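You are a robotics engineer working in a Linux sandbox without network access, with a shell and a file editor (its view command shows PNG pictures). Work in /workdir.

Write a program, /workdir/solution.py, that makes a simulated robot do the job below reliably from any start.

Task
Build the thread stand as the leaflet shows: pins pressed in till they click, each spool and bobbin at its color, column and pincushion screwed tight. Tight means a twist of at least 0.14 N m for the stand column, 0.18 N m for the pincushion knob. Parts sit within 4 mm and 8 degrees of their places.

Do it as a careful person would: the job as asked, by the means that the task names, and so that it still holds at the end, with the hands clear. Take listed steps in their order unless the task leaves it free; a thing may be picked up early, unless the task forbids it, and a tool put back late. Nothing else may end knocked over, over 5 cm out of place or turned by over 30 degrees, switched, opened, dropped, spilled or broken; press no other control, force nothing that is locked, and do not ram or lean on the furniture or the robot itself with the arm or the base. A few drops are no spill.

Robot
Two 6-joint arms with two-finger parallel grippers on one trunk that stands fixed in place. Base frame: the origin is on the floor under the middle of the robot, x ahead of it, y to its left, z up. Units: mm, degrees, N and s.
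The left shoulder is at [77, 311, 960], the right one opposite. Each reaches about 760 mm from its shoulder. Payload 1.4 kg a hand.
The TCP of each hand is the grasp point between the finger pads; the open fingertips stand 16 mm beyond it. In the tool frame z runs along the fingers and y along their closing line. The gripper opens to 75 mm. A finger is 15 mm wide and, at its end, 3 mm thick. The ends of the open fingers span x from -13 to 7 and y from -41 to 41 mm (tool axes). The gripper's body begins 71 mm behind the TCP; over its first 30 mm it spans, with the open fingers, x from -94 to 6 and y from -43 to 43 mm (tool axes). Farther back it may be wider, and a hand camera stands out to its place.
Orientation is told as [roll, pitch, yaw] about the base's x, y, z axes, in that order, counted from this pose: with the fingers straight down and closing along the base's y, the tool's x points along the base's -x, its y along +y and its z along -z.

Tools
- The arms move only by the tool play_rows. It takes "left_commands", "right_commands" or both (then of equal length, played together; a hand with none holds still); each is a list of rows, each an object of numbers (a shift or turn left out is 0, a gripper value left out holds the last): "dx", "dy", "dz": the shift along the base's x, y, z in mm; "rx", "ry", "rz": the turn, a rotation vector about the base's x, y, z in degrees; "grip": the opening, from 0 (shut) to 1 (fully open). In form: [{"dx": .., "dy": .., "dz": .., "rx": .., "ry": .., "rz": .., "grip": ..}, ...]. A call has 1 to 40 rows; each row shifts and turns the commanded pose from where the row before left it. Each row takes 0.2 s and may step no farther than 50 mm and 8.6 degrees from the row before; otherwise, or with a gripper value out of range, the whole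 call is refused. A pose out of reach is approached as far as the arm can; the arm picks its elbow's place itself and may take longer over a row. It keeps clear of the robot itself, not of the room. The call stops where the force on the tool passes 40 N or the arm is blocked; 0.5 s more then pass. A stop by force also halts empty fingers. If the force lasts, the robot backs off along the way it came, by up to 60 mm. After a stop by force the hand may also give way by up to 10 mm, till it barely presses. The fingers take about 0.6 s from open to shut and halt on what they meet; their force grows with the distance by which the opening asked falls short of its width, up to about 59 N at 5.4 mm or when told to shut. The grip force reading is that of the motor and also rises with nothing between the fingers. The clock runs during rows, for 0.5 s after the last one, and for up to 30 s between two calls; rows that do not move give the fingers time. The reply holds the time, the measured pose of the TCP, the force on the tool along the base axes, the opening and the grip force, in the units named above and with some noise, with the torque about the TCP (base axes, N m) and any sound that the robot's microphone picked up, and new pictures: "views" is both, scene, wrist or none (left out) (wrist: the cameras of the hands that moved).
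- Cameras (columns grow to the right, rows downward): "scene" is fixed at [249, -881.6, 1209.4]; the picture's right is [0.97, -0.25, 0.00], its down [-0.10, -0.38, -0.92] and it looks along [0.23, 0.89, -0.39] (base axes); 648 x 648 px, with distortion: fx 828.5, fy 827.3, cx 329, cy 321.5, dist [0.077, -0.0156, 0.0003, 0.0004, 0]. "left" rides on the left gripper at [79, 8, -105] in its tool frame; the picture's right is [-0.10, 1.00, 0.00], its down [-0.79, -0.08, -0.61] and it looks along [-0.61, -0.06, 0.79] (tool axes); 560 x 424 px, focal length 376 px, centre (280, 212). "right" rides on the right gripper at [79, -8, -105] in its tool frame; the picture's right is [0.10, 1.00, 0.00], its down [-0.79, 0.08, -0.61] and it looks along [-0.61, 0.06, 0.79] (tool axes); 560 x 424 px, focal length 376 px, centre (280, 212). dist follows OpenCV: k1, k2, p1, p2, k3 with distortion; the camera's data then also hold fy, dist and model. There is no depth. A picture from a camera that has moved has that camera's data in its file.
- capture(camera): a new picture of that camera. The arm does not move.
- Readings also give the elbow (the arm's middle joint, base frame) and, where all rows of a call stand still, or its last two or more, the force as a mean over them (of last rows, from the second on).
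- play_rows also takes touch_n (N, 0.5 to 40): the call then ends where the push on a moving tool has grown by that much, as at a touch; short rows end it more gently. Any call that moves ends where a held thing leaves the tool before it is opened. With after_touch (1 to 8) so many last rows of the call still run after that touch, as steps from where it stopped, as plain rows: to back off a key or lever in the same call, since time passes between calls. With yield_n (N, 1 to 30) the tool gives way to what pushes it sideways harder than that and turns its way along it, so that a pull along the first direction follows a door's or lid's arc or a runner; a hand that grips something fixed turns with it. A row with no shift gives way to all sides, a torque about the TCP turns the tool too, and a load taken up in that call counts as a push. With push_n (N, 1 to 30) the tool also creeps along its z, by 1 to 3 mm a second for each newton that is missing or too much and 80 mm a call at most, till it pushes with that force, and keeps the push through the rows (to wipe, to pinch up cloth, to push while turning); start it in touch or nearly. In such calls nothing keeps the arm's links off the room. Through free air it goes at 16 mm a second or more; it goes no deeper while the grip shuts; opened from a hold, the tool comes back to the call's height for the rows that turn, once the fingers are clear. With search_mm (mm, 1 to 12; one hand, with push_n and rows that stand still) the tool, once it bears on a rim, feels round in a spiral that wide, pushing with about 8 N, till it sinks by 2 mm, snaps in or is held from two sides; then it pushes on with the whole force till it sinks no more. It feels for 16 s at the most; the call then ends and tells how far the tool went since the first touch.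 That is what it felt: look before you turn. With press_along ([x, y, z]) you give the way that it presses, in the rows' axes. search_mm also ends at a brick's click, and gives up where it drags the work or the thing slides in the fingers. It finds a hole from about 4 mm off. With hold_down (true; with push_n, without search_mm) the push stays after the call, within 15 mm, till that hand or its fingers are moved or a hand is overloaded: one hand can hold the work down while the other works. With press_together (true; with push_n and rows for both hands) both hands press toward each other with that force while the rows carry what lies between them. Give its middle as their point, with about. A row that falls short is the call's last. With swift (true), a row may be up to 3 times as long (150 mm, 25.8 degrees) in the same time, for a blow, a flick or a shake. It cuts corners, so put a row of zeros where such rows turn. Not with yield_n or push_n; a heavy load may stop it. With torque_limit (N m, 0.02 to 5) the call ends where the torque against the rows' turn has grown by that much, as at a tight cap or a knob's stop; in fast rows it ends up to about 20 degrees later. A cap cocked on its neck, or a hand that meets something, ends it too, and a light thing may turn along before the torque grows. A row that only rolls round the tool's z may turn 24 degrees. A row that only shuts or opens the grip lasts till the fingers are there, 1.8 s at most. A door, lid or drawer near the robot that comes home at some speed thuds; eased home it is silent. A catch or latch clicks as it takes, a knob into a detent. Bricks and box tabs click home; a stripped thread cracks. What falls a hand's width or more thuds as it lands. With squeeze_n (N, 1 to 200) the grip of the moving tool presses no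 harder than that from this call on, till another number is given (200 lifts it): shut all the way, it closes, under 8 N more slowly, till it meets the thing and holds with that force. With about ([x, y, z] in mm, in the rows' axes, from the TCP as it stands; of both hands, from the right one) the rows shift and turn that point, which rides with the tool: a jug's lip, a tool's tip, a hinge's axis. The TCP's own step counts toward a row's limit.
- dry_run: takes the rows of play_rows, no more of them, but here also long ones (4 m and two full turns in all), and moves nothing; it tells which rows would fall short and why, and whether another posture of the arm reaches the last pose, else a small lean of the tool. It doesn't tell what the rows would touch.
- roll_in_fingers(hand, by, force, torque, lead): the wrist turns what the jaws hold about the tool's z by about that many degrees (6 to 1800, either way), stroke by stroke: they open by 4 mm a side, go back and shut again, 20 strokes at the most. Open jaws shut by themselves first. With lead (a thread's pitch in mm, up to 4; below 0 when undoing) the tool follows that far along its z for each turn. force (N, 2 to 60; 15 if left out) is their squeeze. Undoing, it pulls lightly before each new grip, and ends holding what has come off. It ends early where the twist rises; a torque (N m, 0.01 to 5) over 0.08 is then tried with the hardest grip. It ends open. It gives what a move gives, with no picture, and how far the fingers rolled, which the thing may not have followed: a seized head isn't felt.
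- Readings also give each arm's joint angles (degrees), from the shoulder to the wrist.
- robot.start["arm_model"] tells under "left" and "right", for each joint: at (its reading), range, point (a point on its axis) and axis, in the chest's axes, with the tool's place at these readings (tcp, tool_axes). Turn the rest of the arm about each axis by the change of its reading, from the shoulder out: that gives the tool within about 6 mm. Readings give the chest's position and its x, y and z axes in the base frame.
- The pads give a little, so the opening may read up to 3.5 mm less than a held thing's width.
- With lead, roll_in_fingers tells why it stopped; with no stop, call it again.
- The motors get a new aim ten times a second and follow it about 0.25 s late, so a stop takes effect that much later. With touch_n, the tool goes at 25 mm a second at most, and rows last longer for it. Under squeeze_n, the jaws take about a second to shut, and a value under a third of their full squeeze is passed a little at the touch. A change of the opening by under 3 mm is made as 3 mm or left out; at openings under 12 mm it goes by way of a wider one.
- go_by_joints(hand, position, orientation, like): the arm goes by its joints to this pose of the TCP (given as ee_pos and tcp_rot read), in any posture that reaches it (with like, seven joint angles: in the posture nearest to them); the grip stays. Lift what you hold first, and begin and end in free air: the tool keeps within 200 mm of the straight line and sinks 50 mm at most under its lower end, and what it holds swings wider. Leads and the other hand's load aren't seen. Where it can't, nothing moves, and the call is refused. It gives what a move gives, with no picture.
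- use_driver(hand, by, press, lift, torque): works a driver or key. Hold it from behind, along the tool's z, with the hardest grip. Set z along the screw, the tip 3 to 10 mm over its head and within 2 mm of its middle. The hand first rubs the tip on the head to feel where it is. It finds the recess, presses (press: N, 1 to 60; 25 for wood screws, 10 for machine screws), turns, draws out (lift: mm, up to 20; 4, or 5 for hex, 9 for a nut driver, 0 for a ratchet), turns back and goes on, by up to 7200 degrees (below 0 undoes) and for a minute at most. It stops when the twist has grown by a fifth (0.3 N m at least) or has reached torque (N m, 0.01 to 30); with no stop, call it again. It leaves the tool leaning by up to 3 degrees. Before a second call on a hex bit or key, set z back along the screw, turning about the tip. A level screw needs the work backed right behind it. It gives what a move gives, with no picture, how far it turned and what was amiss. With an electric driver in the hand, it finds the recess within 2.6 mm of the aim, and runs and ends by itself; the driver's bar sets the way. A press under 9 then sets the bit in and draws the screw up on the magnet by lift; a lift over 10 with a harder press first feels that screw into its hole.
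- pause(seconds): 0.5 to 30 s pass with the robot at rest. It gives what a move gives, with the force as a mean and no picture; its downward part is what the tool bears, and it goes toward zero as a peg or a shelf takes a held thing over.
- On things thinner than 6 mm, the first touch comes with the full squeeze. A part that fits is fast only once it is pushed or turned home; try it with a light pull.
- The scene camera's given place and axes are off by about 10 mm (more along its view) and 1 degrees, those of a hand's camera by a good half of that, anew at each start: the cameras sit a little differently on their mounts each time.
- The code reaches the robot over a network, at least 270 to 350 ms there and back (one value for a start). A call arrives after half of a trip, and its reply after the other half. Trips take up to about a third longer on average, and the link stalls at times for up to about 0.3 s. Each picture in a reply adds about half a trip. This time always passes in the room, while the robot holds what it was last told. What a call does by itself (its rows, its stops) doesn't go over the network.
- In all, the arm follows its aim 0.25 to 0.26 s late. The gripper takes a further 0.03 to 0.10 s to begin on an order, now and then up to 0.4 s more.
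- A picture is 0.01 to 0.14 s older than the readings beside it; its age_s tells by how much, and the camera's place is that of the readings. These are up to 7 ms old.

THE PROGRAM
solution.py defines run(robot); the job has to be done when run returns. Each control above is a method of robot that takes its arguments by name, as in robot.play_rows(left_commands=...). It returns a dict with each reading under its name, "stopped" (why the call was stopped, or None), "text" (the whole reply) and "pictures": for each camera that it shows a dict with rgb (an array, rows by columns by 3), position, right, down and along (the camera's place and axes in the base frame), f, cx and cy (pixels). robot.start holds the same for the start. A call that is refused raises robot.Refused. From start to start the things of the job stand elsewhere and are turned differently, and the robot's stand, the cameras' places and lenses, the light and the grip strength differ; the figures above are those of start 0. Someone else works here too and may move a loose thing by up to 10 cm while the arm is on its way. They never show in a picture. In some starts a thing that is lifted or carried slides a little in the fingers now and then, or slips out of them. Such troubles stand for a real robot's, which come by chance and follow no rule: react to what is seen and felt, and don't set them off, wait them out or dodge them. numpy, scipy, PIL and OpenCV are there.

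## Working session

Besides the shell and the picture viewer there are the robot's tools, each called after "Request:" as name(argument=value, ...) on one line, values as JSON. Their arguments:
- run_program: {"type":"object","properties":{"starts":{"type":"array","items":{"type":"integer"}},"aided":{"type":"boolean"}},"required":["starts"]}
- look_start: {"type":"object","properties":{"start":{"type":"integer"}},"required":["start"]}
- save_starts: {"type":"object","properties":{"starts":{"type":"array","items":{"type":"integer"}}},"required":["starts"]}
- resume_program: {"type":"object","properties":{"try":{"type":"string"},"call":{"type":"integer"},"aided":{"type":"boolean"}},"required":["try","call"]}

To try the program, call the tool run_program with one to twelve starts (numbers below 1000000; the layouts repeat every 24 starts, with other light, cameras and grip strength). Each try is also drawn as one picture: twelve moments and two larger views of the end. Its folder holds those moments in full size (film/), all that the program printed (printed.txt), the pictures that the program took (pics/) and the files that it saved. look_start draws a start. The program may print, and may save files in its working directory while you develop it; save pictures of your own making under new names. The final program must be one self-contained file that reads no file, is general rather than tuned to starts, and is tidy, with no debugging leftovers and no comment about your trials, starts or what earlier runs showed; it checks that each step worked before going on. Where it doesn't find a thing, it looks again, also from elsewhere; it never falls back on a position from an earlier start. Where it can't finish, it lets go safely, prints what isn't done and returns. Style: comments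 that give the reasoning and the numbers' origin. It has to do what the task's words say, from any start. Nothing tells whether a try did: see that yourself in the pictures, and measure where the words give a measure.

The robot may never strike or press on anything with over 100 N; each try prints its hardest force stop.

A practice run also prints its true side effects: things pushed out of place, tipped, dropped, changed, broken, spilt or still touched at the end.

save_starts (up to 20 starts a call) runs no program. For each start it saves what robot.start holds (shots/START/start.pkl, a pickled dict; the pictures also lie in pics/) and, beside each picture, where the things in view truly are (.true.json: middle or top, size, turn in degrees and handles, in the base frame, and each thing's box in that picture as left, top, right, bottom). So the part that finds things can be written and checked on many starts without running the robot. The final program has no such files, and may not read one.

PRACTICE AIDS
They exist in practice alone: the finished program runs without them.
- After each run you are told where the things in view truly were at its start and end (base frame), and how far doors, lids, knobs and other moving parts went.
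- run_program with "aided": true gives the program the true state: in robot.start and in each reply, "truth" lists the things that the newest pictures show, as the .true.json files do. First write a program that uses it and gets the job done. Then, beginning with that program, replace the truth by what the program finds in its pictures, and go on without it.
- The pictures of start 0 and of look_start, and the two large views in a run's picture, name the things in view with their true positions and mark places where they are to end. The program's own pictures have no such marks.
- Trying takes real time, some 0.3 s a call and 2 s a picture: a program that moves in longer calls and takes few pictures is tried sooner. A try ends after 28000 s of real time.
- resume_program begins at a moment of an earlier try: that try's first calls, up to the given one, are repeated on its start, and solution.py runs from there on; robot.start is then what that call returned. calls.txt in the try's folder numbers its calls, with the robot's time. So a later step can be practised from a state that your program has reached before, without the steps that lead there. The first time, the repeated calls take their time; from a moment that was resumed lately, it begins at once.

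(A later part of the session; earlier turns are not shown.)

```bash
cd /workdir && cat src/70_table.py src/55_shapes.py; cat dev/trace.py dev/y1.py
```

```text
# ---------------------------------------------------------------------------
# The table and what is on it. Pictures laid onto a level agree on a material
# only where it truly is at that height; shapes are then tried at such spots.
# ---------------------------------------------------------------------------

MAP_X, MAP_Y = np.meshgrid(*(corner + CELL * np.arange(size) for corner, size in zip(MAP_CORNER, MAP_SIZE)))
# The pins stand in a rack, with their feet 4 mm over its board.
RACK_FLOOR, RACK_TOP = 762.0, 778.0
# For each shape: the tilts (degrees) that it can rest at, its tell-tale material, and the
# levels at which that shows. A bobbin may also lean on a board's edge.
SIGNS = {DISH: [((0, 180), TEAL, (761,))],
         CUSHION: [((0, 65, 87, 107), PINK, (765, 778, 791))],
         COLUMN: [((0,), WOOD, (800, 825, 845)), ((90,), WOOD, (758, 770))],
         PIN: [((0,), WARM_SPOT, (800, 810, 820, 830)), ((90,), WARM_SPOT, (753,)),
               ((90,), WARM_SPOT, (761,))],
         THIMBLE: [((0, 180), GREY_SPOT, (779,)), ((0, 94, 180), GREY_SPOT, (759, 767))]}
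SIGNS.update({SPOOLS[name]: [((0, 90), colour, (764, 772))] for name, colour in COLOURS.items()})
SIGNS.update({BOBBINS[name]: [((0, 35, 90), colour, (760,))] for name, colour in COLOURS.items()})


def votes(views, material, levels):
    """For each cell of the map, the share of the pictures that show a material; near ones count more."""
    hits, seen = 0.0, 0.25 * len(levels)
    for view in views:
        weight = np.minimum(1, 350 / np.sqrt((MAP_X - view.eye[0]) ** 2 + (MAP_Y - view.eye[1]) ** 2
                                             + (TABLE - view.eye[2]) ** 2)) ** 3
        for z in levels:
            labels = from_above(view, z)
            hits += weight * (labels & material > 0) * (labels & HIDDEN == 0)
            seen += weight * (labels & HIDDEN == 0)
    return (hits / seen).astype(np.float32)


def cell_of(points):
    """Row and column on the map."""
    cells = np.clip((points[..., :2] - MAP_CORNER) / CELL + 0.5, 0, np.array(MAP_SIZE) - 1).astype(int)
    return cells[..., 1], cells[..., 0]


def cells_from(p):
    return np.hypot(MAP_X - p[0], MAP_Y - p[1])


def opened(mask, cells):
    """A mask without what is narrower than so many cells."""
    return cv2.morphologyEx(mask.astype(np.uint8), cv2.MORPH_OPEN, np.ones((cells, cells), np.uint8))


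def rectangles(mask, least_area):
    """A mask of the rectangles round the larger blobs of another."""
    filled = np.zeros(mask.shape, np.uint8)
    for outline in cv2.findContours(mask, cv2.RETR_EXTERNAL, cv2.CHAIN_APPROX_NONE)[0]:
        if cv2.contourArea(outline) * CELL ** 2 > least_area:
            cv2.fillConvexPoly(filled, np.round(cv2.boxPoints(cv2.minAreaRect(outline))).astype(np.int32), 1)
    return filled > 0


def room_in(mask):
    """How far (mm) each cell is from the nearest one outside a mask."""
    return CELL * cv2.distanceTransform(mask.astype(np.uint8), cv2.DIST_L2, 5).clip(0, 1000)


def resting(shape, place, ground, tilt=0.0, bearing=0.0):
    return Thing(shape, at_height(place, ground + shape.rest_height(tilt)), rot_z(bearing) @ rot_y(tilt))


def merit(thing):
    """Edges found speak for a fit, and those that should be there but are not against it."""
    return thing.evidence - 0.3 * thing.in_sight


class Table:
    """The ground, the base with what has been fitted to it, and the parts that lie loose."""

    def __init__(self, base, views):
        fixed = [Thing(STUD, at_height(UP, (BASE.height + STUD.height) / 2), np.eye(3)),
                 Thing(PEG, at_height(SITES["peg"], (BASE.height + PEG.height) / 2), np.eye(3))]
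        self.base, self.loose = Thing(BaseShape(fixed), base.p, base.R), []
        off_base = cells_from(base.p) > BASE.radius + 9
        # A board is about 245 by 185 mm.
        wood = (votes(views, BOARD, (BOARD_TOP,)) > 0.55) & off_base
        boards = rectangles(opened(wood, 4), 15000)
        self.level = np.where(boards, BOARD_TOP, TABLE)
        self.relief = cv2.dilate(self.level, np.ones((3, 3), np.uint8))
        # The top is the hull of the pale area round the base and the boards. Its front edge is
        # where that area mostly ends before the base, since the floor may be pale in places.
        pale = opened(votes(views, PALE, (TABLE,)) > 0.8, 9)
        blobs = cv2.connectedComponents(pale | (room_in(off_base & ~boards) < 12).astype(np.uint8))[1]
        area = (blobs == blobs[cell_of(base.p)]).astype(np.uint8)
        front = np.median(MAP_X[0, area[abs(MAP_Y[:, 0] - base.p[1]) < 200].argmax(1)])
        self.top = (cv2.fillConvexPoly(area, cv2.convexHull(cv2.findNonZero(area)), 1) > 0) & (MAP_X > front)
        self.inland = room_in(self.top)
        # Bare ground shows neither the boards' little pegs nor anything else.
        self.bare = np.where(boards, wood, pale > 0) & self.top
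        # The leaflet's easel stands behind all this and leans back.
        self.easel = max(base.p[0] + BASE.radius + 8, MAP_X[boards].max(initial=0) + 25)

    def mark_rack(self):
        """The rack is 28 mm wide and runs under the standing pins."""
        cells = [cell_of(thing.p)[::-1] for thing in self.loose if thing.shape is PIN and abs(thing.axis[2]) > 0.9]
        for one, other in itertools.product(np.array(cells).tolist(), repeat=2):
            cv2.line(self.relief, one, other, RACK_TOP, 10)

    def fitted(self):
        return [part.carried(self.base.p, self.base.R) for part in self.base.shape.parts]

    def things(self):
        return [self.base] + self.fitted() + self.loose

    # -- Room for the hand

    def on_base(self, points):
        return ((points[:, :2] - self.base.p[:2]) ** 2).sum(1) < (BASE.radius + 3) ** 2

    def ground_under(self, points):
        return np.where(self.on_base(points), BASE_TOP + DISC_RISE, self.relief[cell_of(points)])

    def headroom(self, points):
        """How far points are over the ground, and off the easel and the robot's own stand."""
        x, _, z = points.T
        # The stand's slab reaches to x = 160 and z = 890. Dry runs show how near its shoulders the hands may come.
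        return min((z - self.ground_under(points)).min(), (self.easel + 0.45 * (z - TABLE) - x).min() + 25,
                   np.maximum(x - 190, z - 920).min(), np.maximum(x - 155, z - 1035).min())

    def elbow_room(self, p, R, opening, things, enough=12.0):
        """How far the hand is from some things, or `enough` if it is at least that."""
        if not things:
            return enough
        middles = hand_distance((np.array([thing.p for thing in things]) - p) @ R, opening)
        near = [thing.surface() for thing, gap in zip(things, middles) if gap < thing.shape.size + enough]
        return min(enough, hand_distance((np.vstack(near) - p) @ R, opening).min()) if near else enough

    # -- Finding things

    def grounds(self, place, shape=None, tilt=0.0):
        """The heights that a thing may rest on near a place. A pin stands only in its rack."""
        if shape is PIN and math.sin(tilt) < 0.1:
            return [RACK_FLOOR]
        ring = place + 15 * np.array([heading(a) for a in np.arange(8) * 45 * DEG])
        return np.unique(np.where(self.on_base(ring), BASE_TOP, self.level[cell_of(ring)])).tolist()

    def spots(self, size, material, levels, views, count):
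        """Where the pictures agree on a blob of a material, known things aside.

        Blobs count by their flatter curvature, so that edges do not; those far from the boards count less.
        """
        share = votes(views, material, levels)
        for thing in self.things():
            for z in levels:
                share[thing.distance(np.dstack([MAP_X, MAP_Y, np.full(MAP_X.shape, z)])) < 4] = 0
        spread = max(0.6 * size, 3) / CELL
        share = cv2.GaussianBlur(share, (0, 0), spread)
        xx, yy, xy = (cv2.Sobel(share, -1, *order) / 4 for order in ((2, 0), (0, 2), (1, 1)))
        score = -spread ** 2 * ((xx + yy) / 2 + np.hypot((xx - yy) / 2, xy)) * self.top
        score /= 1 + (room_in(self.level == TABLE) / 150) ** 2
        spots = []
        while len(spots) < count and score.max() > 0.008:
            cell = np.unravel_index(score.argmax(), score.shape)
            spots.append(np.array([MAP_X[cell], MAP_Y[cell], np.mean(levels)]))
            score[cells_from(spots[-1]) < max(size, 10) + 6] = 0
        return spots

    def hides(self, p, eye):
        """Whether a known thing stands between a point and an eye."""
        return any(thing.covers(p[None], eye)[0] and thing.distance(p) > 3 for thing in self.things())

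    def plausible(self, thing, others=()):
        """Whether a thing is on the table, and not where a known thing is."""
        return self.inland[cell_of(thing.p)] > 9 and all(other.distance(thing.p) > 0.6 * thing.shape.radius + 2
                                                         for other in [*self.things(), *others])

    def recognise(self, shape, tilts, spot, views):
        """The pose of a shape near a spot that best explains the nearest pictures of it."""
        views = [view for view in views
                 if not view.labels_at(view.project(spot)) & HIDDEN and not self.hides(spot, view.eye)]
        views = sorted(views, key=lambda view: norm(view.eye - spot))[:6]
        if not views:
            return None
        others = [thing for thing in self.things() if apart(thing.p, spot) < 200]
        guesses = []
        for tilt in np.array(sorted(tilts)) * DEG:
            upright = math.sin(tilt) < 0.1
            turns = 1 if upright else 8 if shape.reversible and tilt > 80 * DEG else 16
            span = 8 + (shape.radius if upright else shape.size) * 0.5
            tried = [search(resting(shape, spot, ground, tilt, k * 22.5 * DEG), views[:4], (span, span),
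                            others=others) for ground in self.grounds(spot, shape, tilt) for k in range(turns)]
            guesses += sorted(tried, key=lambda thing: -thing.evidence)[:3]
        fits = [fit(guess, views, (4, 4, 2), (8, 8, 12), (5, 4, 3, 2), others=others) for guess in guesses]
        return max(fits, key=merit)

    def candidates(self, shape, views, count=5, undisturbed=False):
        """Where the pictures may show a shape that is not known yet, the likeliest first."""
        fits = [self.recognise(shape, tilts, spot, views)
                for tilts, material, levels in SIGNS[shape][:1 if undisturbed and shape in (PIN, COLUMN) else None]
                for spot in self.spots(shape.size if tilts == (90,) else shape.radius, material, levels, views, count)]
        found = []
        for thing in sorted(filter(None, fits), key=merit, reverse=True):
            if thing.support > 0.3 and self.plausible(thing, found):
                found.append(thing)
        return found


def mirrored(lower_half, height):
    """The whole profile of a part that is alike at both ends."""
    materials = [corner[2] for corner in lower_half]
    upper = zip(lower_half[::-1], materials[-2::-1] + [0])
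    return lower_half + [(r, height - z, material) for (r, z, _), material in upper]


# The profiles are measured from close pictures. Bores count as dark spots.
METAL = GREY_SPOT | DARK
BASE = BaseShape()
STUD = Shape("base stud", [(0, 0, 0), (3.9, 0, BRASS), (3.9, 12, BRASS), (2.9, 13, BRASS), (0, 13, 0)])
PEG = Shape("peg", [(0, 0, 0), (5.5, 0, WOOD), (5.5, 12, WOOD), (3.5, 14, WOOD), (0, 14, 0)])
COLUMN = Shape("column", [(0, 0, DARK), (4.2, 0, WOOD), (12.4, 0, WOOD), (12.4, 12.7, WOOD), (10.3, 21.6, WOOD),
                          (10.3, 81, WOOD), (12.4, 89.6, WOOD), (12.4, 94.8, WOOD), (2.9, 94.8, BRASS),
                          (2.9, 107.8, BRASS), (1.7, 109, BRASS), (0, 109, 0)])
# A pin's end mirrors the colour of the disc that it nears.
GLOSS = BRASS | WOOD | DARK | RED | YELLOW | GREEN
PIN = Shape("pin", mirrored([(0, 0, GLOSS), (1.7, 0, GLOSS), (2.5, 0.8, GLOSS), (2.5, 12, BRASS)], 75), reversible=True)
SPOOLS = {name: Shape(name + " spool", mirrored(
    [(0, 0, DARK), (3.3, 0, PALE), (5, 0, colour), (11.4, 0, PALE), (13.5, 0, PALE), (13.5, 3.2, PALE),
     (12.8, 3.2, colour)], 45), reversible=True) for name, colour in COLOURS.items()}
BOBBINS = {name: Shape(name + " bobbin", mirrored(
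    [(0, 0, DARK), (3, 0, colour), (10, 0, colour), (10, 0.8, colour), (9.15, 0.8, colour)], 11.6),
    reversible=True) for name, colour in COLOURS.items()}
# The thimble's side mirrors whatever it stands on.
MIRROR = METAL | PALE | BOARD | WOOD
THIMBLE = Shape("thimble", [(0, 0, DARK), (7, 0, MIRROR), (8.9, 0, MIRROR), (7.8, 19, MIRROR),
                            (6.9, 22, METAL | PALE), (0, 22, 0)])
DISH = Shape("dish", [(0, 0, 0), (3.4, 0, TEAL), (37.5, 0, TEAL), (39.1, 14.5, TEAL), (35.5, 14.5, TEAL),
                      (35.1, 3.4, TEAL), (3.4, 3.4, 0), (0, 3.4, 0)])
CUSHION = Shape("pincushion", [(0, 0, DARK), (3.2, 0, WOOD), (11.8, 0, WOOD), (11.8, 13.5, WOOD),
                               (20.8, 19, WOOD | BOARD), (20.8, 30.5, PINK)]
                + [(22 * math.cos(a), 36.2 + 14.3 * math.sin(a), PINK) for a in np.arange(0, 91, 15) * DEG])
import sys,pickle,time,traceback
np.set_printoptions(precision=1,suppress=True,linewidth=200)
class Spy:
    def __init__(s,robot): s.r=robot; s.calls=0; s.pics=0; s.t=robot.start['time_s']; s.start=robot.start; s.Refused=robot.Refused; s.truth={}
    def __getattr__(s,n):
        f=getattr(s.r,n)
        def g(**k):
            r=f(**k); s.calls+=1; s.t=r['time_s']
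            if r['pictures']:
                s.pics+=1
                for p in r['pictures'].values(): p['n']=s.pics
            if r['stopped']: say('STOP',r['stopped'])
            if r.get('heard'): say('heard',r['heard'])
            return r
        return g
SPY=None; REC=None
def say(*a): print('%4.0f c%d p%d'%(SPY.t,SPY.calls,SPY.pics),*a)
def rec(*a): pickle.dump(a,REC); REC.flush()
def pack(t): return None if t is None else (t.shape.name,t.p,t.R,[(x.shape.name,x.p) for x in getattr(t.shape,'parts',[])],t.support,t.evidence)
_vi=View.__init__
def _view_init(self,arm,picture):
    _vi(self,arm,picture); self.n=picture.get('n',0); self.truth=arm.reply.get('truth')
    rec('view',self.n,dict(side=arm.side,motors=arm.motors,command=arm.command,opening=arm.opening,errors=arm.errors,t=SPY.t,truth=self.truth,white=arm.white,held=pack(arm.held),pic={k:picture[k] for k in('f','cx','cy')}))
View.__init__=_view_init
def wrap_(cls,name,after=None,before=None):
    f=getattr(cls,name)
    def g(self,*a,**k):
        c0=time.process_time(); b=before(self,*a,**k) if before else None
        try: r=f(self,*a,**k)
        except Trouble as e: say('!',name,e); raise
        if after: after(self,r,b,time.process_time()-c0,*a,**k)
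        return r
    setattr(cls,name,g)
def tl(t): return '%s %s t%.0f s%.2f e%.0f'%(t.shape.name,t.p,angle(t.axis,UP)/DEG,t.support,t.evidence)
TN={'spool':'embroidery spool','bobbin':'bobbin','dish':'notions dish','thimble':'thimble','pin':'spool pin','column':'stand column','pincushion':'pincushion knob'}
def _base(s,r,b,c,view):
    rec('fit',view.n,'base',pack(r)); say('  base',r.p,'d',r.p-b.p,'yaw%+.1f'%(turn_of(r.R@b.R.T)[2]/DEG),'s%.2f e%.0f'%(r.support,r.evidence))
wrap_(Eyes,'sight_base',_base,lambda s,v:s.table.base)
def _held(s,r,b,c,view,*a,**k):
    t=r.carried(*view.tool); t.support,t.evidence=r.support,r.evidence; rec('fit',view.n,'held',pack(t)); say('  held d',r.p-b.p,'turn',turn_of(swing(b.axis,r.axis))/DEG,'s%.2f e%.0f'%(r.support,r.evidence),'SLID' if s.gripped is not b else '','w',view.arm.opening)
wrap_(Hands,'sight_held',_held,lambda s,v,*a,**k:s.gripped)
def _insp(s,r,b,c,guess):
    say('inspect',guess.shape.name,guess.p,'->',tl(r[0]) if r[0] else None,'cpu%.0f'%c)
    for v in r[1]: rec('fit',v.n,'inspect',pack(r[0] or guess))
wrap_(Eyes,'inspect',_insp)
def _refit(s,r,b,c,thing,views):
    if sys._getframe(2).f_code.co_name=='reach': rec('fit',views[-1].n,'reach%d'%len(views),pack(r)); say('  refit',len(views),'d',r.p-thing.p,'s%.2f e%.0f'%(r.support,r.evidence))
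wrap_(Eyes,'refit',_refit)
def hl(h): return '%s lean%.0f d%.0f az%.0f c%.1f'%(h.arm.side,h.grasp.lean/DEG,h.grasp.pad[2],math.atan2(*-h.grasp.hand(h.thing)[1][1::-1,0])/DEG,h.cost)
wrap_(Planner,'route',lambda s,r,b,c,*a:say('route',hl(r[0]),'->',hl(r[1]),r[1].thing.p,'t%.0f'%(angle(r[1].thing.axis,UP)/DEG),'SEAT' if r[2] else 'REST','cpu%.0f'%c))
wrap_(Arm,'settle',lambda s,r,b,c,*a,**k:k.get('tries')!=0 and say('  settle %.1f in %d'%(r,SPY.calls-b)),lambda *a,**k:SPY.calls)
def ft(a): return 'F %s'%np.array(a.reply[a.side+'_contact_force'])
wrap_(Arm,'sink',lambda s,r,b,c,way,force:say('  sink %.1f:'%way,s.pose()[0]-b[0],'in',SPY.calls-b[1],ft(s)),lambda s,*a:(s.pose()[0],SPY.calls))
wrap_(Hands,'close',lambda s,r,b,c,arm,g,sh:say('  close',arm.opening,arm.reply[arm.side+'_grasp_force']))
wrap_(Hands,'put',lambda s,r,b,c,h:say('put',tl(s.table.loose[-1])))
wrap_(Builder,'insert',lambda s,r,b,c,h,seat:say('inserted',seat.shape.name))
def tru(arm):
    if not arm.held or not arm.reply.get('truth'): return ''
    t=arm.held.carried(*arm.pose()); L=[x for x in arm.reply['truth'] if x['name']==TN[t.shape.name.split()[-1]] and norm(x['centre']-t.p)<25]
    return 'bel %.1f true %s t%s'%(t.at(0)[2],L[0]['foot_top_z'][0],L[0]['tilt']) if L else ''
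wrap_(Builder,'sink_and_look',lambda s,r,b,c,arm,seat,R,way:say('  depth %.1f'%r,tru(arm)))
wrap_(Hands,'bears_at',lambda s,r,b,c,arm,d:say('  bears',arm.held.shape.name,'%.1f'%d))
wrap_(Builder,'check',lambda s,r,b,c,seat,v:say('checked',seat.shape.name,'%.1f'%r,'looks',SPY.pics-b),lambda *a:SPY.pics)
wrap_(Builder,'press_top',lambda s,r,b,c,*a:say('pressed top'))
def _sent(s,r,b,c,*a,**k):
    rec('send',SPY.calls,SPY.t,s.side,s.command,s.motors,s.lead.copy(),s.reply[s.side+'_contact_force'],s.reply[s.side+'_torque'],sys._getframe(2).f_code.co_name)
    if sys._getframe(3).f_code.co_name=='press':
        L=sys._getframe(3).f_locals; h,t=s.pose(); say('    push',L['force'],h+t@L['point']-L['p']-L['R']@L['point'],turn_of(t@L['R'].T)/DEG,ft(s))
wrap_(Arm,'send',_sent)
wrap_(Builder,'press',lambda s,r,b,c,arm,*a,**k:say('press',arm.clicked,SPY.calls-b,ft(arm)),lambda *a,**k:SPY.calls)
wrap_(Builder,'height_over',lambda s,r,b,c,seat,v:say('height',seat.shape.name,None if r is None else '%.1f'%r))
wrap_(Builder,'swing_round',lambda s,r,b,c,arm,pose,ax,an,push=0,**k:push and say('  swing %.0f push %d twist %.2f'%(an[-1]/DEG,push,r),ft(arm)))
wrap_(Planner,'stroke',lambda s,r,b,c,*a:say('stroke',r[0] and hl(r[0]),'%.0f'%(r[1]/DEG)))
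def _surv(s,r,b,c):
    say('survey cpu%.0f'%c,'base',s.table.base.p,'front',MAP_X[s.table.top].min(),'; '.join('%s %s t%.0f s%.2f'%(t.shape.name,t.p[:2].astype(int),angle(t.axis,UP)/DEG,t.support) for t in s.table.loose if t.support<.5 or angle(t.axis,UP)>.2))
wrap_(Eyes,'survey',_surv)
wrap_(Calibration,'solve',lambda s,r,b,c:say('calib %.2f'%r,len(s.sightings)))
SEATS=[x for seats in STEPS for x in seats]
def state(s,*a):
    say('=====',*[x[0].shape.name for x in a]); tb=s.table
    rec('state',SPY.calls,dict(mounted=[SEATS.index(x) for x in s.mounted],done=[SEATS.index(x) for x in s.done],arms=[(a.errors,a.command,a.lead,a.white) for a in s.arms],base=pack(tb.base),loose=[pack(t) for t in tb.loose]))
    pickle.dump({k:v for k,v in tb.__dict__.items() if k not in('base','loose')},open('maps.pkl','wb'))
wrap_(Builder,'advance',None,state); wrap_(Builder,'audit',None,state); wrap_(Builder,'draw_base_near',None,state)
def records(d):
    f=open(f'/workdir/runs/{d}/rec.pkl','rb'); o=[]
    while True:
        try: o.append(pickle.load(f))
        except EOFError: return o
ALLSHAPES={s.name:s for s in [STUD,PEG,COLUMN,PIN,THIMBLE,DISH,CUSHION,*SPOOLS.values(),*BOBBINS.values()]}
def unpack(k):
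    t=Thing(BaseShape([Thing(ALLSHAPES[n],p,np.eye(3)) for n,p in k[3]]) if k[0]=='base' else ALLSHAPES[k[0]],k[1],k[2]); t.support,t.evidence=k[4:]; return t
def resumed(robot,d,call):
    S=[r[2] for r in records(d) if r[0]=='state' and r[1]==call][-1]; b=Builder(robot)
    for a,v in zip(b.arms,S['arms']): a.errors,a.command,a.lead,a.white=v
    tb=b.table=Table.__new__(Table); tb.__dict__.update(pickle.load(open(f'/workdir/runs/{d}/maps.pkl','rb')))
    tb.base,tb.loose=unpack(S['base']),[unpack(k) for k in S['loose']]; b.planner=Planner(b.arms,tb)
    b.mounted={SEATS[i]:p for i,p in zip(S['mounted'],tb.base.shape.parts[2:])}; b.done={SEATS[i] for i in S['done']}; return b
def onward(b,steps,limit=3600,tries=3):
    """build, going on past failed steps"""
    for seats in steps:
        sh=seats[0].shape; site=seats[0].site
        if SPY.t>limit: return
        if sh not in(PIN,COLUMN,THIMBLE) and not any(x.shape in(PIN,COLUMN) and apart(x.site,site)<1 for x in b.done): continue
        if 'bobbin' in sh.name and not any('spool' in x.shape.name and apart(x.site,site)<1 for x in b.done): continue
        try:
            for _ in range(4*len(seats)):
                if free:=[x for x in seats if x not in b.done]: b.persist(b.advance,free,tries=tries)
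        except Trouble: say('GAVE UP',sh.name)
def dev(f):
    def run(robot):
        global SPY,REC
        SPY=Spy(robot); REC=open('rec.pkl','wb'); sys.stdout=open('out.txt','w',buffering=1); t0=time.time()
        try: f(SPY)
        except Exception: traceback.print_exc(file=sys.stdout)
        finally: say('END real %.0f cpu %.0f'%(time.time()-t0,time.process_time())); sys.stdout=sys.__stdout__
    return run
run=dev(run)
@dev
def run(robot):
    b=Builder(robot); b.persist(b.survey,tries=2); b.persist(b.draw_base_near,tries=2)
    import os
    if os.getcwd().endswith('start33'):
        rng=np.random.default_rng(0); out=[]
        for arm in b.arms:
            b.park(b.arms[0]); b.park(b.arms[1]); n=0
            while n<500:
                q=rng.uniform(JOINT_LOW,JOINT_HIGH); p,R=forward(arm.root,q)
                if not(220<p[0]<650 and 755<p[2]<1020 and -150<p[1]*arm.sign<600 and R[2,2]<-.25): continue
                n+=1; p0,R0=forward(arm.root,arm.command); rows=[]
                for s in np.linspace(0,1,7)[1:]:
                    p1,R1=forward(arm.root,arm.command+(q-arm.command)*s); rows.append(dict(zip(ROW_KEYS,np.r_[p1-p0,turn_of(R1@R0.T)/DEG].tolist()))); p0,R0=p1,R1
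                try: r=robot.r.dry_run(**{arm.side+'_commands':rows})['text']
                except robot.Refused as e: r='REFUSED '+str(e)
                out.append((arm.side,arm.command,q,r))
        pickle.dump(out,open('dry.pkl','wb')); return
    onward(b,[STEPS[0],STEPS[1][:3],STEPS[2],STEPS[3],STEPS[7],STEPS[8],STEPS[-3],STEPS[-2],STEPS[-1]],1500)
    b.persist(b.audit); b.persist(b.finish)
```

```bash
cd /workdir && cat src/50_things.py && cat dev/ed.py dev/sm.py dev/y2.py
```

```text
# ---------------------------------------------------------------------------
# The parts: all are turned shapes, so a profile tells what is seen of them
# from any side and how near a point is to them.
# ---------------------------------------------------------------------------

TABLE, BOARD_TOP, BASE_TOP = 750.0, 758.0, 771.5


class Shape:
    """A profile of (radius, height, material) runs from the axis at the foot round to the
    axis at the top. A material reaches from its corner to the next. The origin is at half height."""

    def __init__(self, name, profile, reversible=False):
        self.name, self.reversible = name, reversible
        corners = np.array([corner[:2] for corner in profile], float)
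        self.radius, self.height = corners[:, 0].max(), corners[:, 1].max()
        self.size = math.hypot(self.radius, self.height / 2)
        self.corners = corners - [0, self.height / 2]
        self.materials = [corner[2] for corner in profile]
        self.runs = np.roll(self.corners, -1, axis=0) - self.corners
        self.lengths = np.hypot(*self.runs.T)
        self.runs /= self.lengths[:, None]
        # Points on the surface, about 3 mm apart.
        rings = [corner + run * way for corner, run, length in zip(self.corners[:-1], self.runs, self.lengths)
                 for way in np.arange(0, length, 3)]
        self.surface = np.array([at_height(r * heading(a), z) for r, z in rings
                                 for a in np.linspace(0, 2 * math.pi, int(2 * r) + 1, endpoint=False)])
        # A table of signed distances in steps of 0.25 mm, to 12 mm outside the part.
        self.origin = np.array([0.0, -self.height / 2 - 12])
        solid = np.zeros((int(4 * self.height) + 97, int(4 * self.radius) + 49), np.uint8)
        cv2.fillPoly(solid, [np.round((self.corners - self.origin) * 4).astype(np.int32)], 1)
        self.distances = (cv2.distanceTransform(1 - solid, cv2.DIST_L2, 5)
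                          - cv2.distanceTransform(solid, cv2.DIST_L2, 5)) / 4

    def distance(self, radius, height):
        rows, columns = self.distances.shape
        column, row = radius * 4 + 0.5, (height - self.origin[1]) * 4 + 0.5
        c, r = np.minimum(column, columns - 1), np.clip(row, 0, rows - 1)
        return self.distances[r.astype(int), c.astype(int)] + np.hypot(column - c, row - r) / 4

    def rest_height(self, tilt):
        """How high the origin is when the shape touches the ground with its axis at this tilt."""
        return (self.corners[:, 0] * math.sin(tilt) - self.corners[:, 1] * math.cos(tilt)).max()

    def outline(self, eye, spacing):
        """The edges that an eye sees (both in the part's own frame), about `spacing` mm apart."""
        far, bearing = math.hypot(eye[0], eye[1]) + 1e-6, math.atan2(eye[1], eye[0])
        outward = self.runs[:, ::-1] * [1, -1]
        # A band faces the eye where gain * cos(angle from the eye's bearing) > level.
        gain = outward[:, 0] * far
        level = outward[:, 0] * self.corners[:, 0] - outward[:, 1] * (eye[2] - self.corners[:, 1])
        found = []
        for i, (r, z) in enumerate(self.corners):
            (dr, dz), (pr, pz) = self.runs[i], self.runs[i - 1]
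            here, before = self.materials[i], self.materials[i - 1]
            if abs(level[i]) < abs(gain[i]) and outward[i, 0] > 0 and here:
                count = max(1, round(self.lengths[i] / spacing))
                way = (np.arange(count) + 0.5) * self.lengths[i] / count
                for side in (-1, 1):
                    a = side * math.acos(level[i] / gain[i])
                    found += [(r + dr * s, z + dz * s, a, dr, 0, dz, -dz, 0, dr, here, 0) for s in way]
            if r < 1:
                continue
            bend = pr * dz - pz * dr
            crease = not here & before or abs(bend) > 0.8
            count = int(np.clip(2 * math.pi * r / spacing, 10, 90))
            for a in (np.arange(count) + 0.5) * 2 * math.pi / count:
                facing = gain[i] * math.cos(a) > level[i], gain[i - 1] * math.cos(a) > level[i - 1]
                if facing[0] and here and (crease if facing[1] else bend > 0):
                    found.append((r, z, a, 0, 1, 0, dr, 0, dz, here, before * facing[1]))
                elif facing[1] and before and (crease if facing[0] else bend > 0):
                    found.append((r, z, a, 0, 1, 0, -pr, 0, -pz, before, 0))
        rows = np.array(found).reshape(-1, 11)
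        c, s = np.cos(rows[:, 2] + bearing), np.sin(rows[:, 2] + bearing)
        points = np.c_[rows[:, 0] * c, rows[:, 0] * s, rows[:, 1]]
        tangents, inward = (np.c_[v[:, 0] * c - v[:, 1] * s, v[:, 0] * s + v[:, 1] * c, v[:, 2]]
                            for v in (rows[:, 3:6], rows[:, 6:9]))
        # Drop what the part itself covers.
        rays = eye - points
        rays /= np.linalg.norm(rays, axis=1)[:, None]
        probes = points[:, None] + rays[:, None] * np.geomspace(1, 2 * self.size, 24)[:, None]
        clear = self.distance(np.hypot(probes[..., 0], probes[..., 1]), probes[..., 2]).min(1) > -0.6
        return [a[clear] for a in (points, tangents, inward, rows[:, 9].astype(np.uint16),
                                   rows[:, 10].astype(np.uint16))]


# The base, as the leaflet shows it from above: clockwise from the peg, 60 degrees apart.
COLOURS = {"red": RED, "yellow": YELLOW, "green": GREEN, "blue": BLUE, "purple": PURPLE}
SITE_CIRCLE, DISC_RADIUS, DISC_RISE = 57.4, 18.4, 0.6
SITES = {name: SITE_CIRCLE * heading(-60 * DEG * i) for i, name in enumerate(["peg", *COLOURS])}


class BaseShape(Shape):
    """The base adds the rims of its coloured discs, which tell how it is turned, and the
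    parts that stand on it. These are upright things in its own frame."""

    def __init__(self, parts=()):
        super().__init__("base", [(0, 0, 0), (82, 0.6, WOOD), (82, 20, WOOD), (0, 20, 0)])
        self.parts = list(parts)

    def outline(self, eye, spacing):
        pieces = [(None, super().outline(eye, 1.5 * spacing))]
        count = int(np.clip(2 * math.pi * DISC_RADIUS / spacing, 16, 48))
        out = np.array([heading(a) for a in np.arange(count) * 2 * math.pi / count])
        for name, colour in COLOURS.items():
            middle = at_height(SITES[name], self.height / 2 + DISC_RISE)
            pieces.append((None, [middle + DISC_RADIUS * out, np.cross(UP, out), -out,
                                  np.full(count, colour, np.uint16), np.full(count, WOOD, np.uint16)]))
        for part in self.parts:
            points, *rest = part.shape.outline(eye - part.p, spacing)
            pieces.append((part, [part.p + points, *rest]))
        columns = [np.concatenate(column) for column in zip(*(piece for _, piece in pieces))]
        owners = np.concatenate([np.full(len(piece[0]), id(owner)) for owner, piece in pieces])
        clear = (owners == id(None)) | (columns[0][:, 2] > self.height / 2 - 0.5)
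        for part in self.parts:
            clear &= (owners == id(part)) | ~part.covers(columns[0], eye)
        return [column[clear] for column in columns]


class Thing:
    """A shape at a pose; its axis points from its foot to its top."""

    def __init__(self, shape, p, R):
        self.shape, self.p, self.R = shape, np.array(p, float), R
        self.support = self.evidence = self.in_sight = 0.0

    @property
    def axis(self):
        return self.R[:, 2]

    def at(self, height):
        """The point on the axis that far above the foot."""
        return self.p + self.axis * (height - self.shape.height / 2)

    def carried(self, p, R):
        """The thing after its frame has been put at a pose."""
        return Thing(self.shape, p + R @ self.p, R @ self.R)

    def relative(self, p, R):
        """The thing in the frame of a pose."""
        thing = copy.copy(self)
        thing.p, thing.R = (self.p - p) @ R, R.T @ self.R
        return thing

    def surface(self):
        return self.p + self.shape.surface @ self.R.T

    def distance(self, points):
        offset = points - self.p
        height = offset @ self.axis
        return self.shape.distance(np.sqrt(np.maximum((offset ** 2).sum(-1) - height ** 2, 0)), height)

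    def outline(self, view, others=()):
        spacing = max(4 * norm(view.eye - self.p) / view.f, self.shape.size / 18)
        points, tangents, inward, inner, outer = self.shape.outline((view.eye - self.p) @ self.R, spacing)
        points = self.p + points @ self.R.T
        clear = np.ones(len(points), bool)
        for other in others:
            if norm(other.p - self.p) > 1 or other.shape is not self.shape:
                clear &= ~other.covers(points, view.eye)
        return points[clear], tangents[clear] @ self.R.T, inward[clear] @ self.R.T, inner[clear], outer[clear]

    def covers(self, points, eye):
        """Which points the cylinder round this thing hides from an eye."""
        start, ray = (eye - self.p) @ self.R, (points - eye) @ self.R
        a = (ray[:, :2] ** 2).sum(1) + 1e-9
        middle = -ray[:, :2] @ start[:2] / a
        spread = middle ** 2 - (start[:2] @ start[:2] - self.shape.radius ** 2) / a
        half = np.sqrt(np.maximum(spread, 0))
        ends = (np.array([[-0.5], [0.5]]) * self.shape.height - start[2]) / (ray[:, 2] + 1e-9)
        enter, leave = np.maximum(middle - half, ends.min(0)), np.minimum(middle + half, ends.max(0))
        return (spread > 0) & (enter < np.minimum(leave, 0.985)) & (leave > 0)


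def search(guess, views, spans, frame=np.eye(3), others=()):
    """Try a guessed thing at all places up to `spans` mm along the first two axes of frame.

    Returns it at the best one, with the agreement summed over its outline as evidence.
    """
    step = max(1.7 * min(norm(view.eye - guess.p) / view.f for view in views), max(spans) / 22)
    a, b = (grid.ravel() for grid in np.meshgrid(*[np.arange(-int(s / step), int(s / step) + 1) for s in spans]))
    places = guess.p + step * (np.outer(a, frame[:, 0]) + np.outer(b, frame[:, 1]))
    total = np.zeros(len(places))
    for view in views:
        outline = guess.outline(view, others)
        skip = len(outline[0]) // 90 + 1
        shifts = view.project(places) - view.project(guess.p)
        total += skip * view.match([column[::skip] for column in outline], shifts).sum(0)
    best = (total - 0.1 * abs(total.max()) * (a * a + b * b) * (step / max(spans)) ** 2).argmax()
    thing = Thing(guess.shape, places[best], guess.R)
    thing.evidence = total[best]
    return thing


def fit(guess, views, shifts, turns, reaches=(4, 3, 2), frame=np.eye(3), others=(), pivot=None, start=None):
    """Move a guessed thing onto its edges in the pictures, and return it as a new one.

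    shifts (mm) and turns (degrees) say how far off the guess may be along and about the
    axes of frame, at the point pivot. The thing is placed as the last picture shows it; the
    other cameras may be a millimetre off. The result's evidence is the number of its
    outline's points that lie on edges, and its support their share.
    """
    thing = Thing(guess.shape, (start or guess).p, (start or guess).R)
    views, offsets = [copy.copy(view) for view in views], np.zeros(3 * len(views) - 3)
    prior = np.eye(6 + len(offsets))
    prior[:3, :3] = frame.T / np.array(shifts, float)[:, None]
    prior[3:6, 3:6] = frame.T / (np.array(turns, float)[:, None] * DEG)
    lever = np.zeros(3) if pivot is None else (pivot - guess.p) @ guess.R
    for reach in reaches:
        anchor = thing.p + thing.R @ lever
        slopes, misses, sures, weights, in_sight = [np.zeros((0, len(prior)))], [[]], [[]], [[]], 0
        for index, view in enumerate(views):
            outline = thing.outline(view, others)
            if len(outline[0]) == 0:
                continue
            # Cloth is lumpy by about a millimetre.
            rough = 1 + (outline[3] == PINK) * 0.8 * view.f / norm(view.eye - thing.p)
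            seen, sure, normals, pixels = view.edges(outline, max(reach, round(rough.max())))
            in_sight += seen.sum()
            points, sure, normals, pixels, rough = (a[sure > 0] for a in (outline[0], sure, normals, pixels, rough))
            # How each point's pixel moves along its normal as the point moves.
            local = (points - view.eye) @ view.axes
            slope = np.c_[normals, -(normals * local[:, :2]).sum(1) / local[:, 2]] * (view.f / local[:, 2:])
            slope = slope @ view.axes.T / rough[:, None]
            slopes.append(np.c_[slope, np.cross(points - anchor, slope), np.kron(np.eye(len(views))[index, :-1], slope)])
            misses.append(((pixels - view.project(points)) * normals).sum(1) / rough)
            sures.append(sure)
            # Errors within a picture are related: it counts as 20 points of 0.4 pixels at most.
            weights.append(sure * min(1, 20 / max(sure.sum(), 1)) / 0.4 ** 2)
        slopes, misses, sures, weights = (np.concatenate(a) for a in (slopes, misses, sures, weights))
        drift = prior @ np.r_[anchor - guess.p - guess.R @ lever, turn_of(thing.R @ guess.R.T), offsets]
        left = misses
        for scale in (reach, reach / 2, reach / 3, reach / 3):
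            weighted = slopes.T * (weights / (1 + (left / scale) ** 2) ** 2)
            step = np.linalg.solve(weighted @ slopes + prior.T @ prior, weighted @ misses - prior.T @ drift)
            left = misses - slopes @ step
        thing.R = turn(step[3:6]) @ thing.R
        thing.p = anchor + step[:3] - thing.R @ lever
        offsets += step[6:]
        for view, shift in zip(views, step[6:].reshape(-1, 3)):
            view.eye = view.eye - shift
        thing.evidence = float(sures @ np.exp(-(left / 1.2) ** 2))
        thing.support, thing.in_sight = thing.evidence / max(in_sight, 1), in_sight
        if thing.evidence < 3:
            break
    return thing
def sub(f,a,b):
    f='/workdir/src/'+f if '/' not in f else f; s=open(f).read(); assert s.count(a)>=1,(f,a); open(f,'w').write(s.replace(a,b))
def between(f,a,b,new):
    f='/workdir/src/'+f if '/' not in f else f; s=open(f).read(); i=s.index(a); j=s.index(b,i) if b else len(s); open(f,'w').write(s[:i]+new+s[j:])
"""sm.py run: one-line-per-step summary of all its starts"""
import sys,glob,re
for d in sorted(glob.glob(f'/workdir/runs/{sys.argv[1]}*'),key=lambda d:int(d.split('start')[1])):
    L=open(d+'/out.txt').read().split('\n'); o=[]; sinks=0; cur=''
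    for i,l in enumerate(L):
        w=l.split()
        if 'Traceback' in l: o.append('CRASH '+' '.join(x.strip() for x in L[i:] if 'Error' in x or 'Trouble' in x)[:150]+' @'+[x.split()[-1] for x in L[i:] if x.startswith('  File')][-1])
        elif l.startswith('Trouble'): o.append('<'+l[9:].replace('the ','')[:60]+' '+L[i-1].split()[2]+'>')
        elif len(w)<4: continue
        elif w[3]=='=====':
            n=''.join(x[0] for x in w[4:-1])+(w[-1][:3] if w[-1]!='pincushion' else 'cush') if len(w)>4 else 'drag'; o.append('|'+n); sinks=0
        elif w[3]=='inspect' and 'None' in l: o.append('miss')
        elif w[3]=='depth': sinks+=1
        elif w[3]=='GAVE': o.append('GAVEUP')
        elif w[3]=='pressed': o.append('top')
        elif w[3]=='checked' and int(w[-1])>0: o.append('looks'+w[-1])
        elif w[3]=='inserted': sinks-=w[4] in('pin','column','pincushion'); o[-1]+='' if sinks==1 else f'x{sinks}'
        elif w[3]=='put': o.append('put')
        elif w[3]=='STOP': o.append('STOP:'+l.split('STOP')[1][:40])
        elif w[3]=='heard' and 'snap' not in l: o.append('HEARD:'+w[4])
        elif 'SLID' in l: o.append('slid'+w[2])
        elif w[3]=='press': o.append('' if w[4]=='True' else 'noclick')
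        elif w[3]=='height' and w[4] not in('column','pincushion') and w[-1]!='None' and abs(float(w[-1]))>1.5: o.append('h='+w[-1]+w[2])
        elif w[3]=='swing' and int(w[6])>6: cur=w[8]
        elif w[3]=='END': o.append(f't{w[0]} cpu{w[-1]}')
        if cur and (len(w)>3 and w[3] in('=====','END')): o.insert(-1,'T'+cur); cur=''
    print(d.split('/')[-1],' '.join(x for x in o if x).replace(' |','|'))
@dev
def run(robot):
    b=resumed(robot,'029_start3',46); b.build([STEPS[0],STEPS[1][:2],STEPS[2],STEPS[7],STEPS[-3],STEPS[-2],STEPS[-1]])
```

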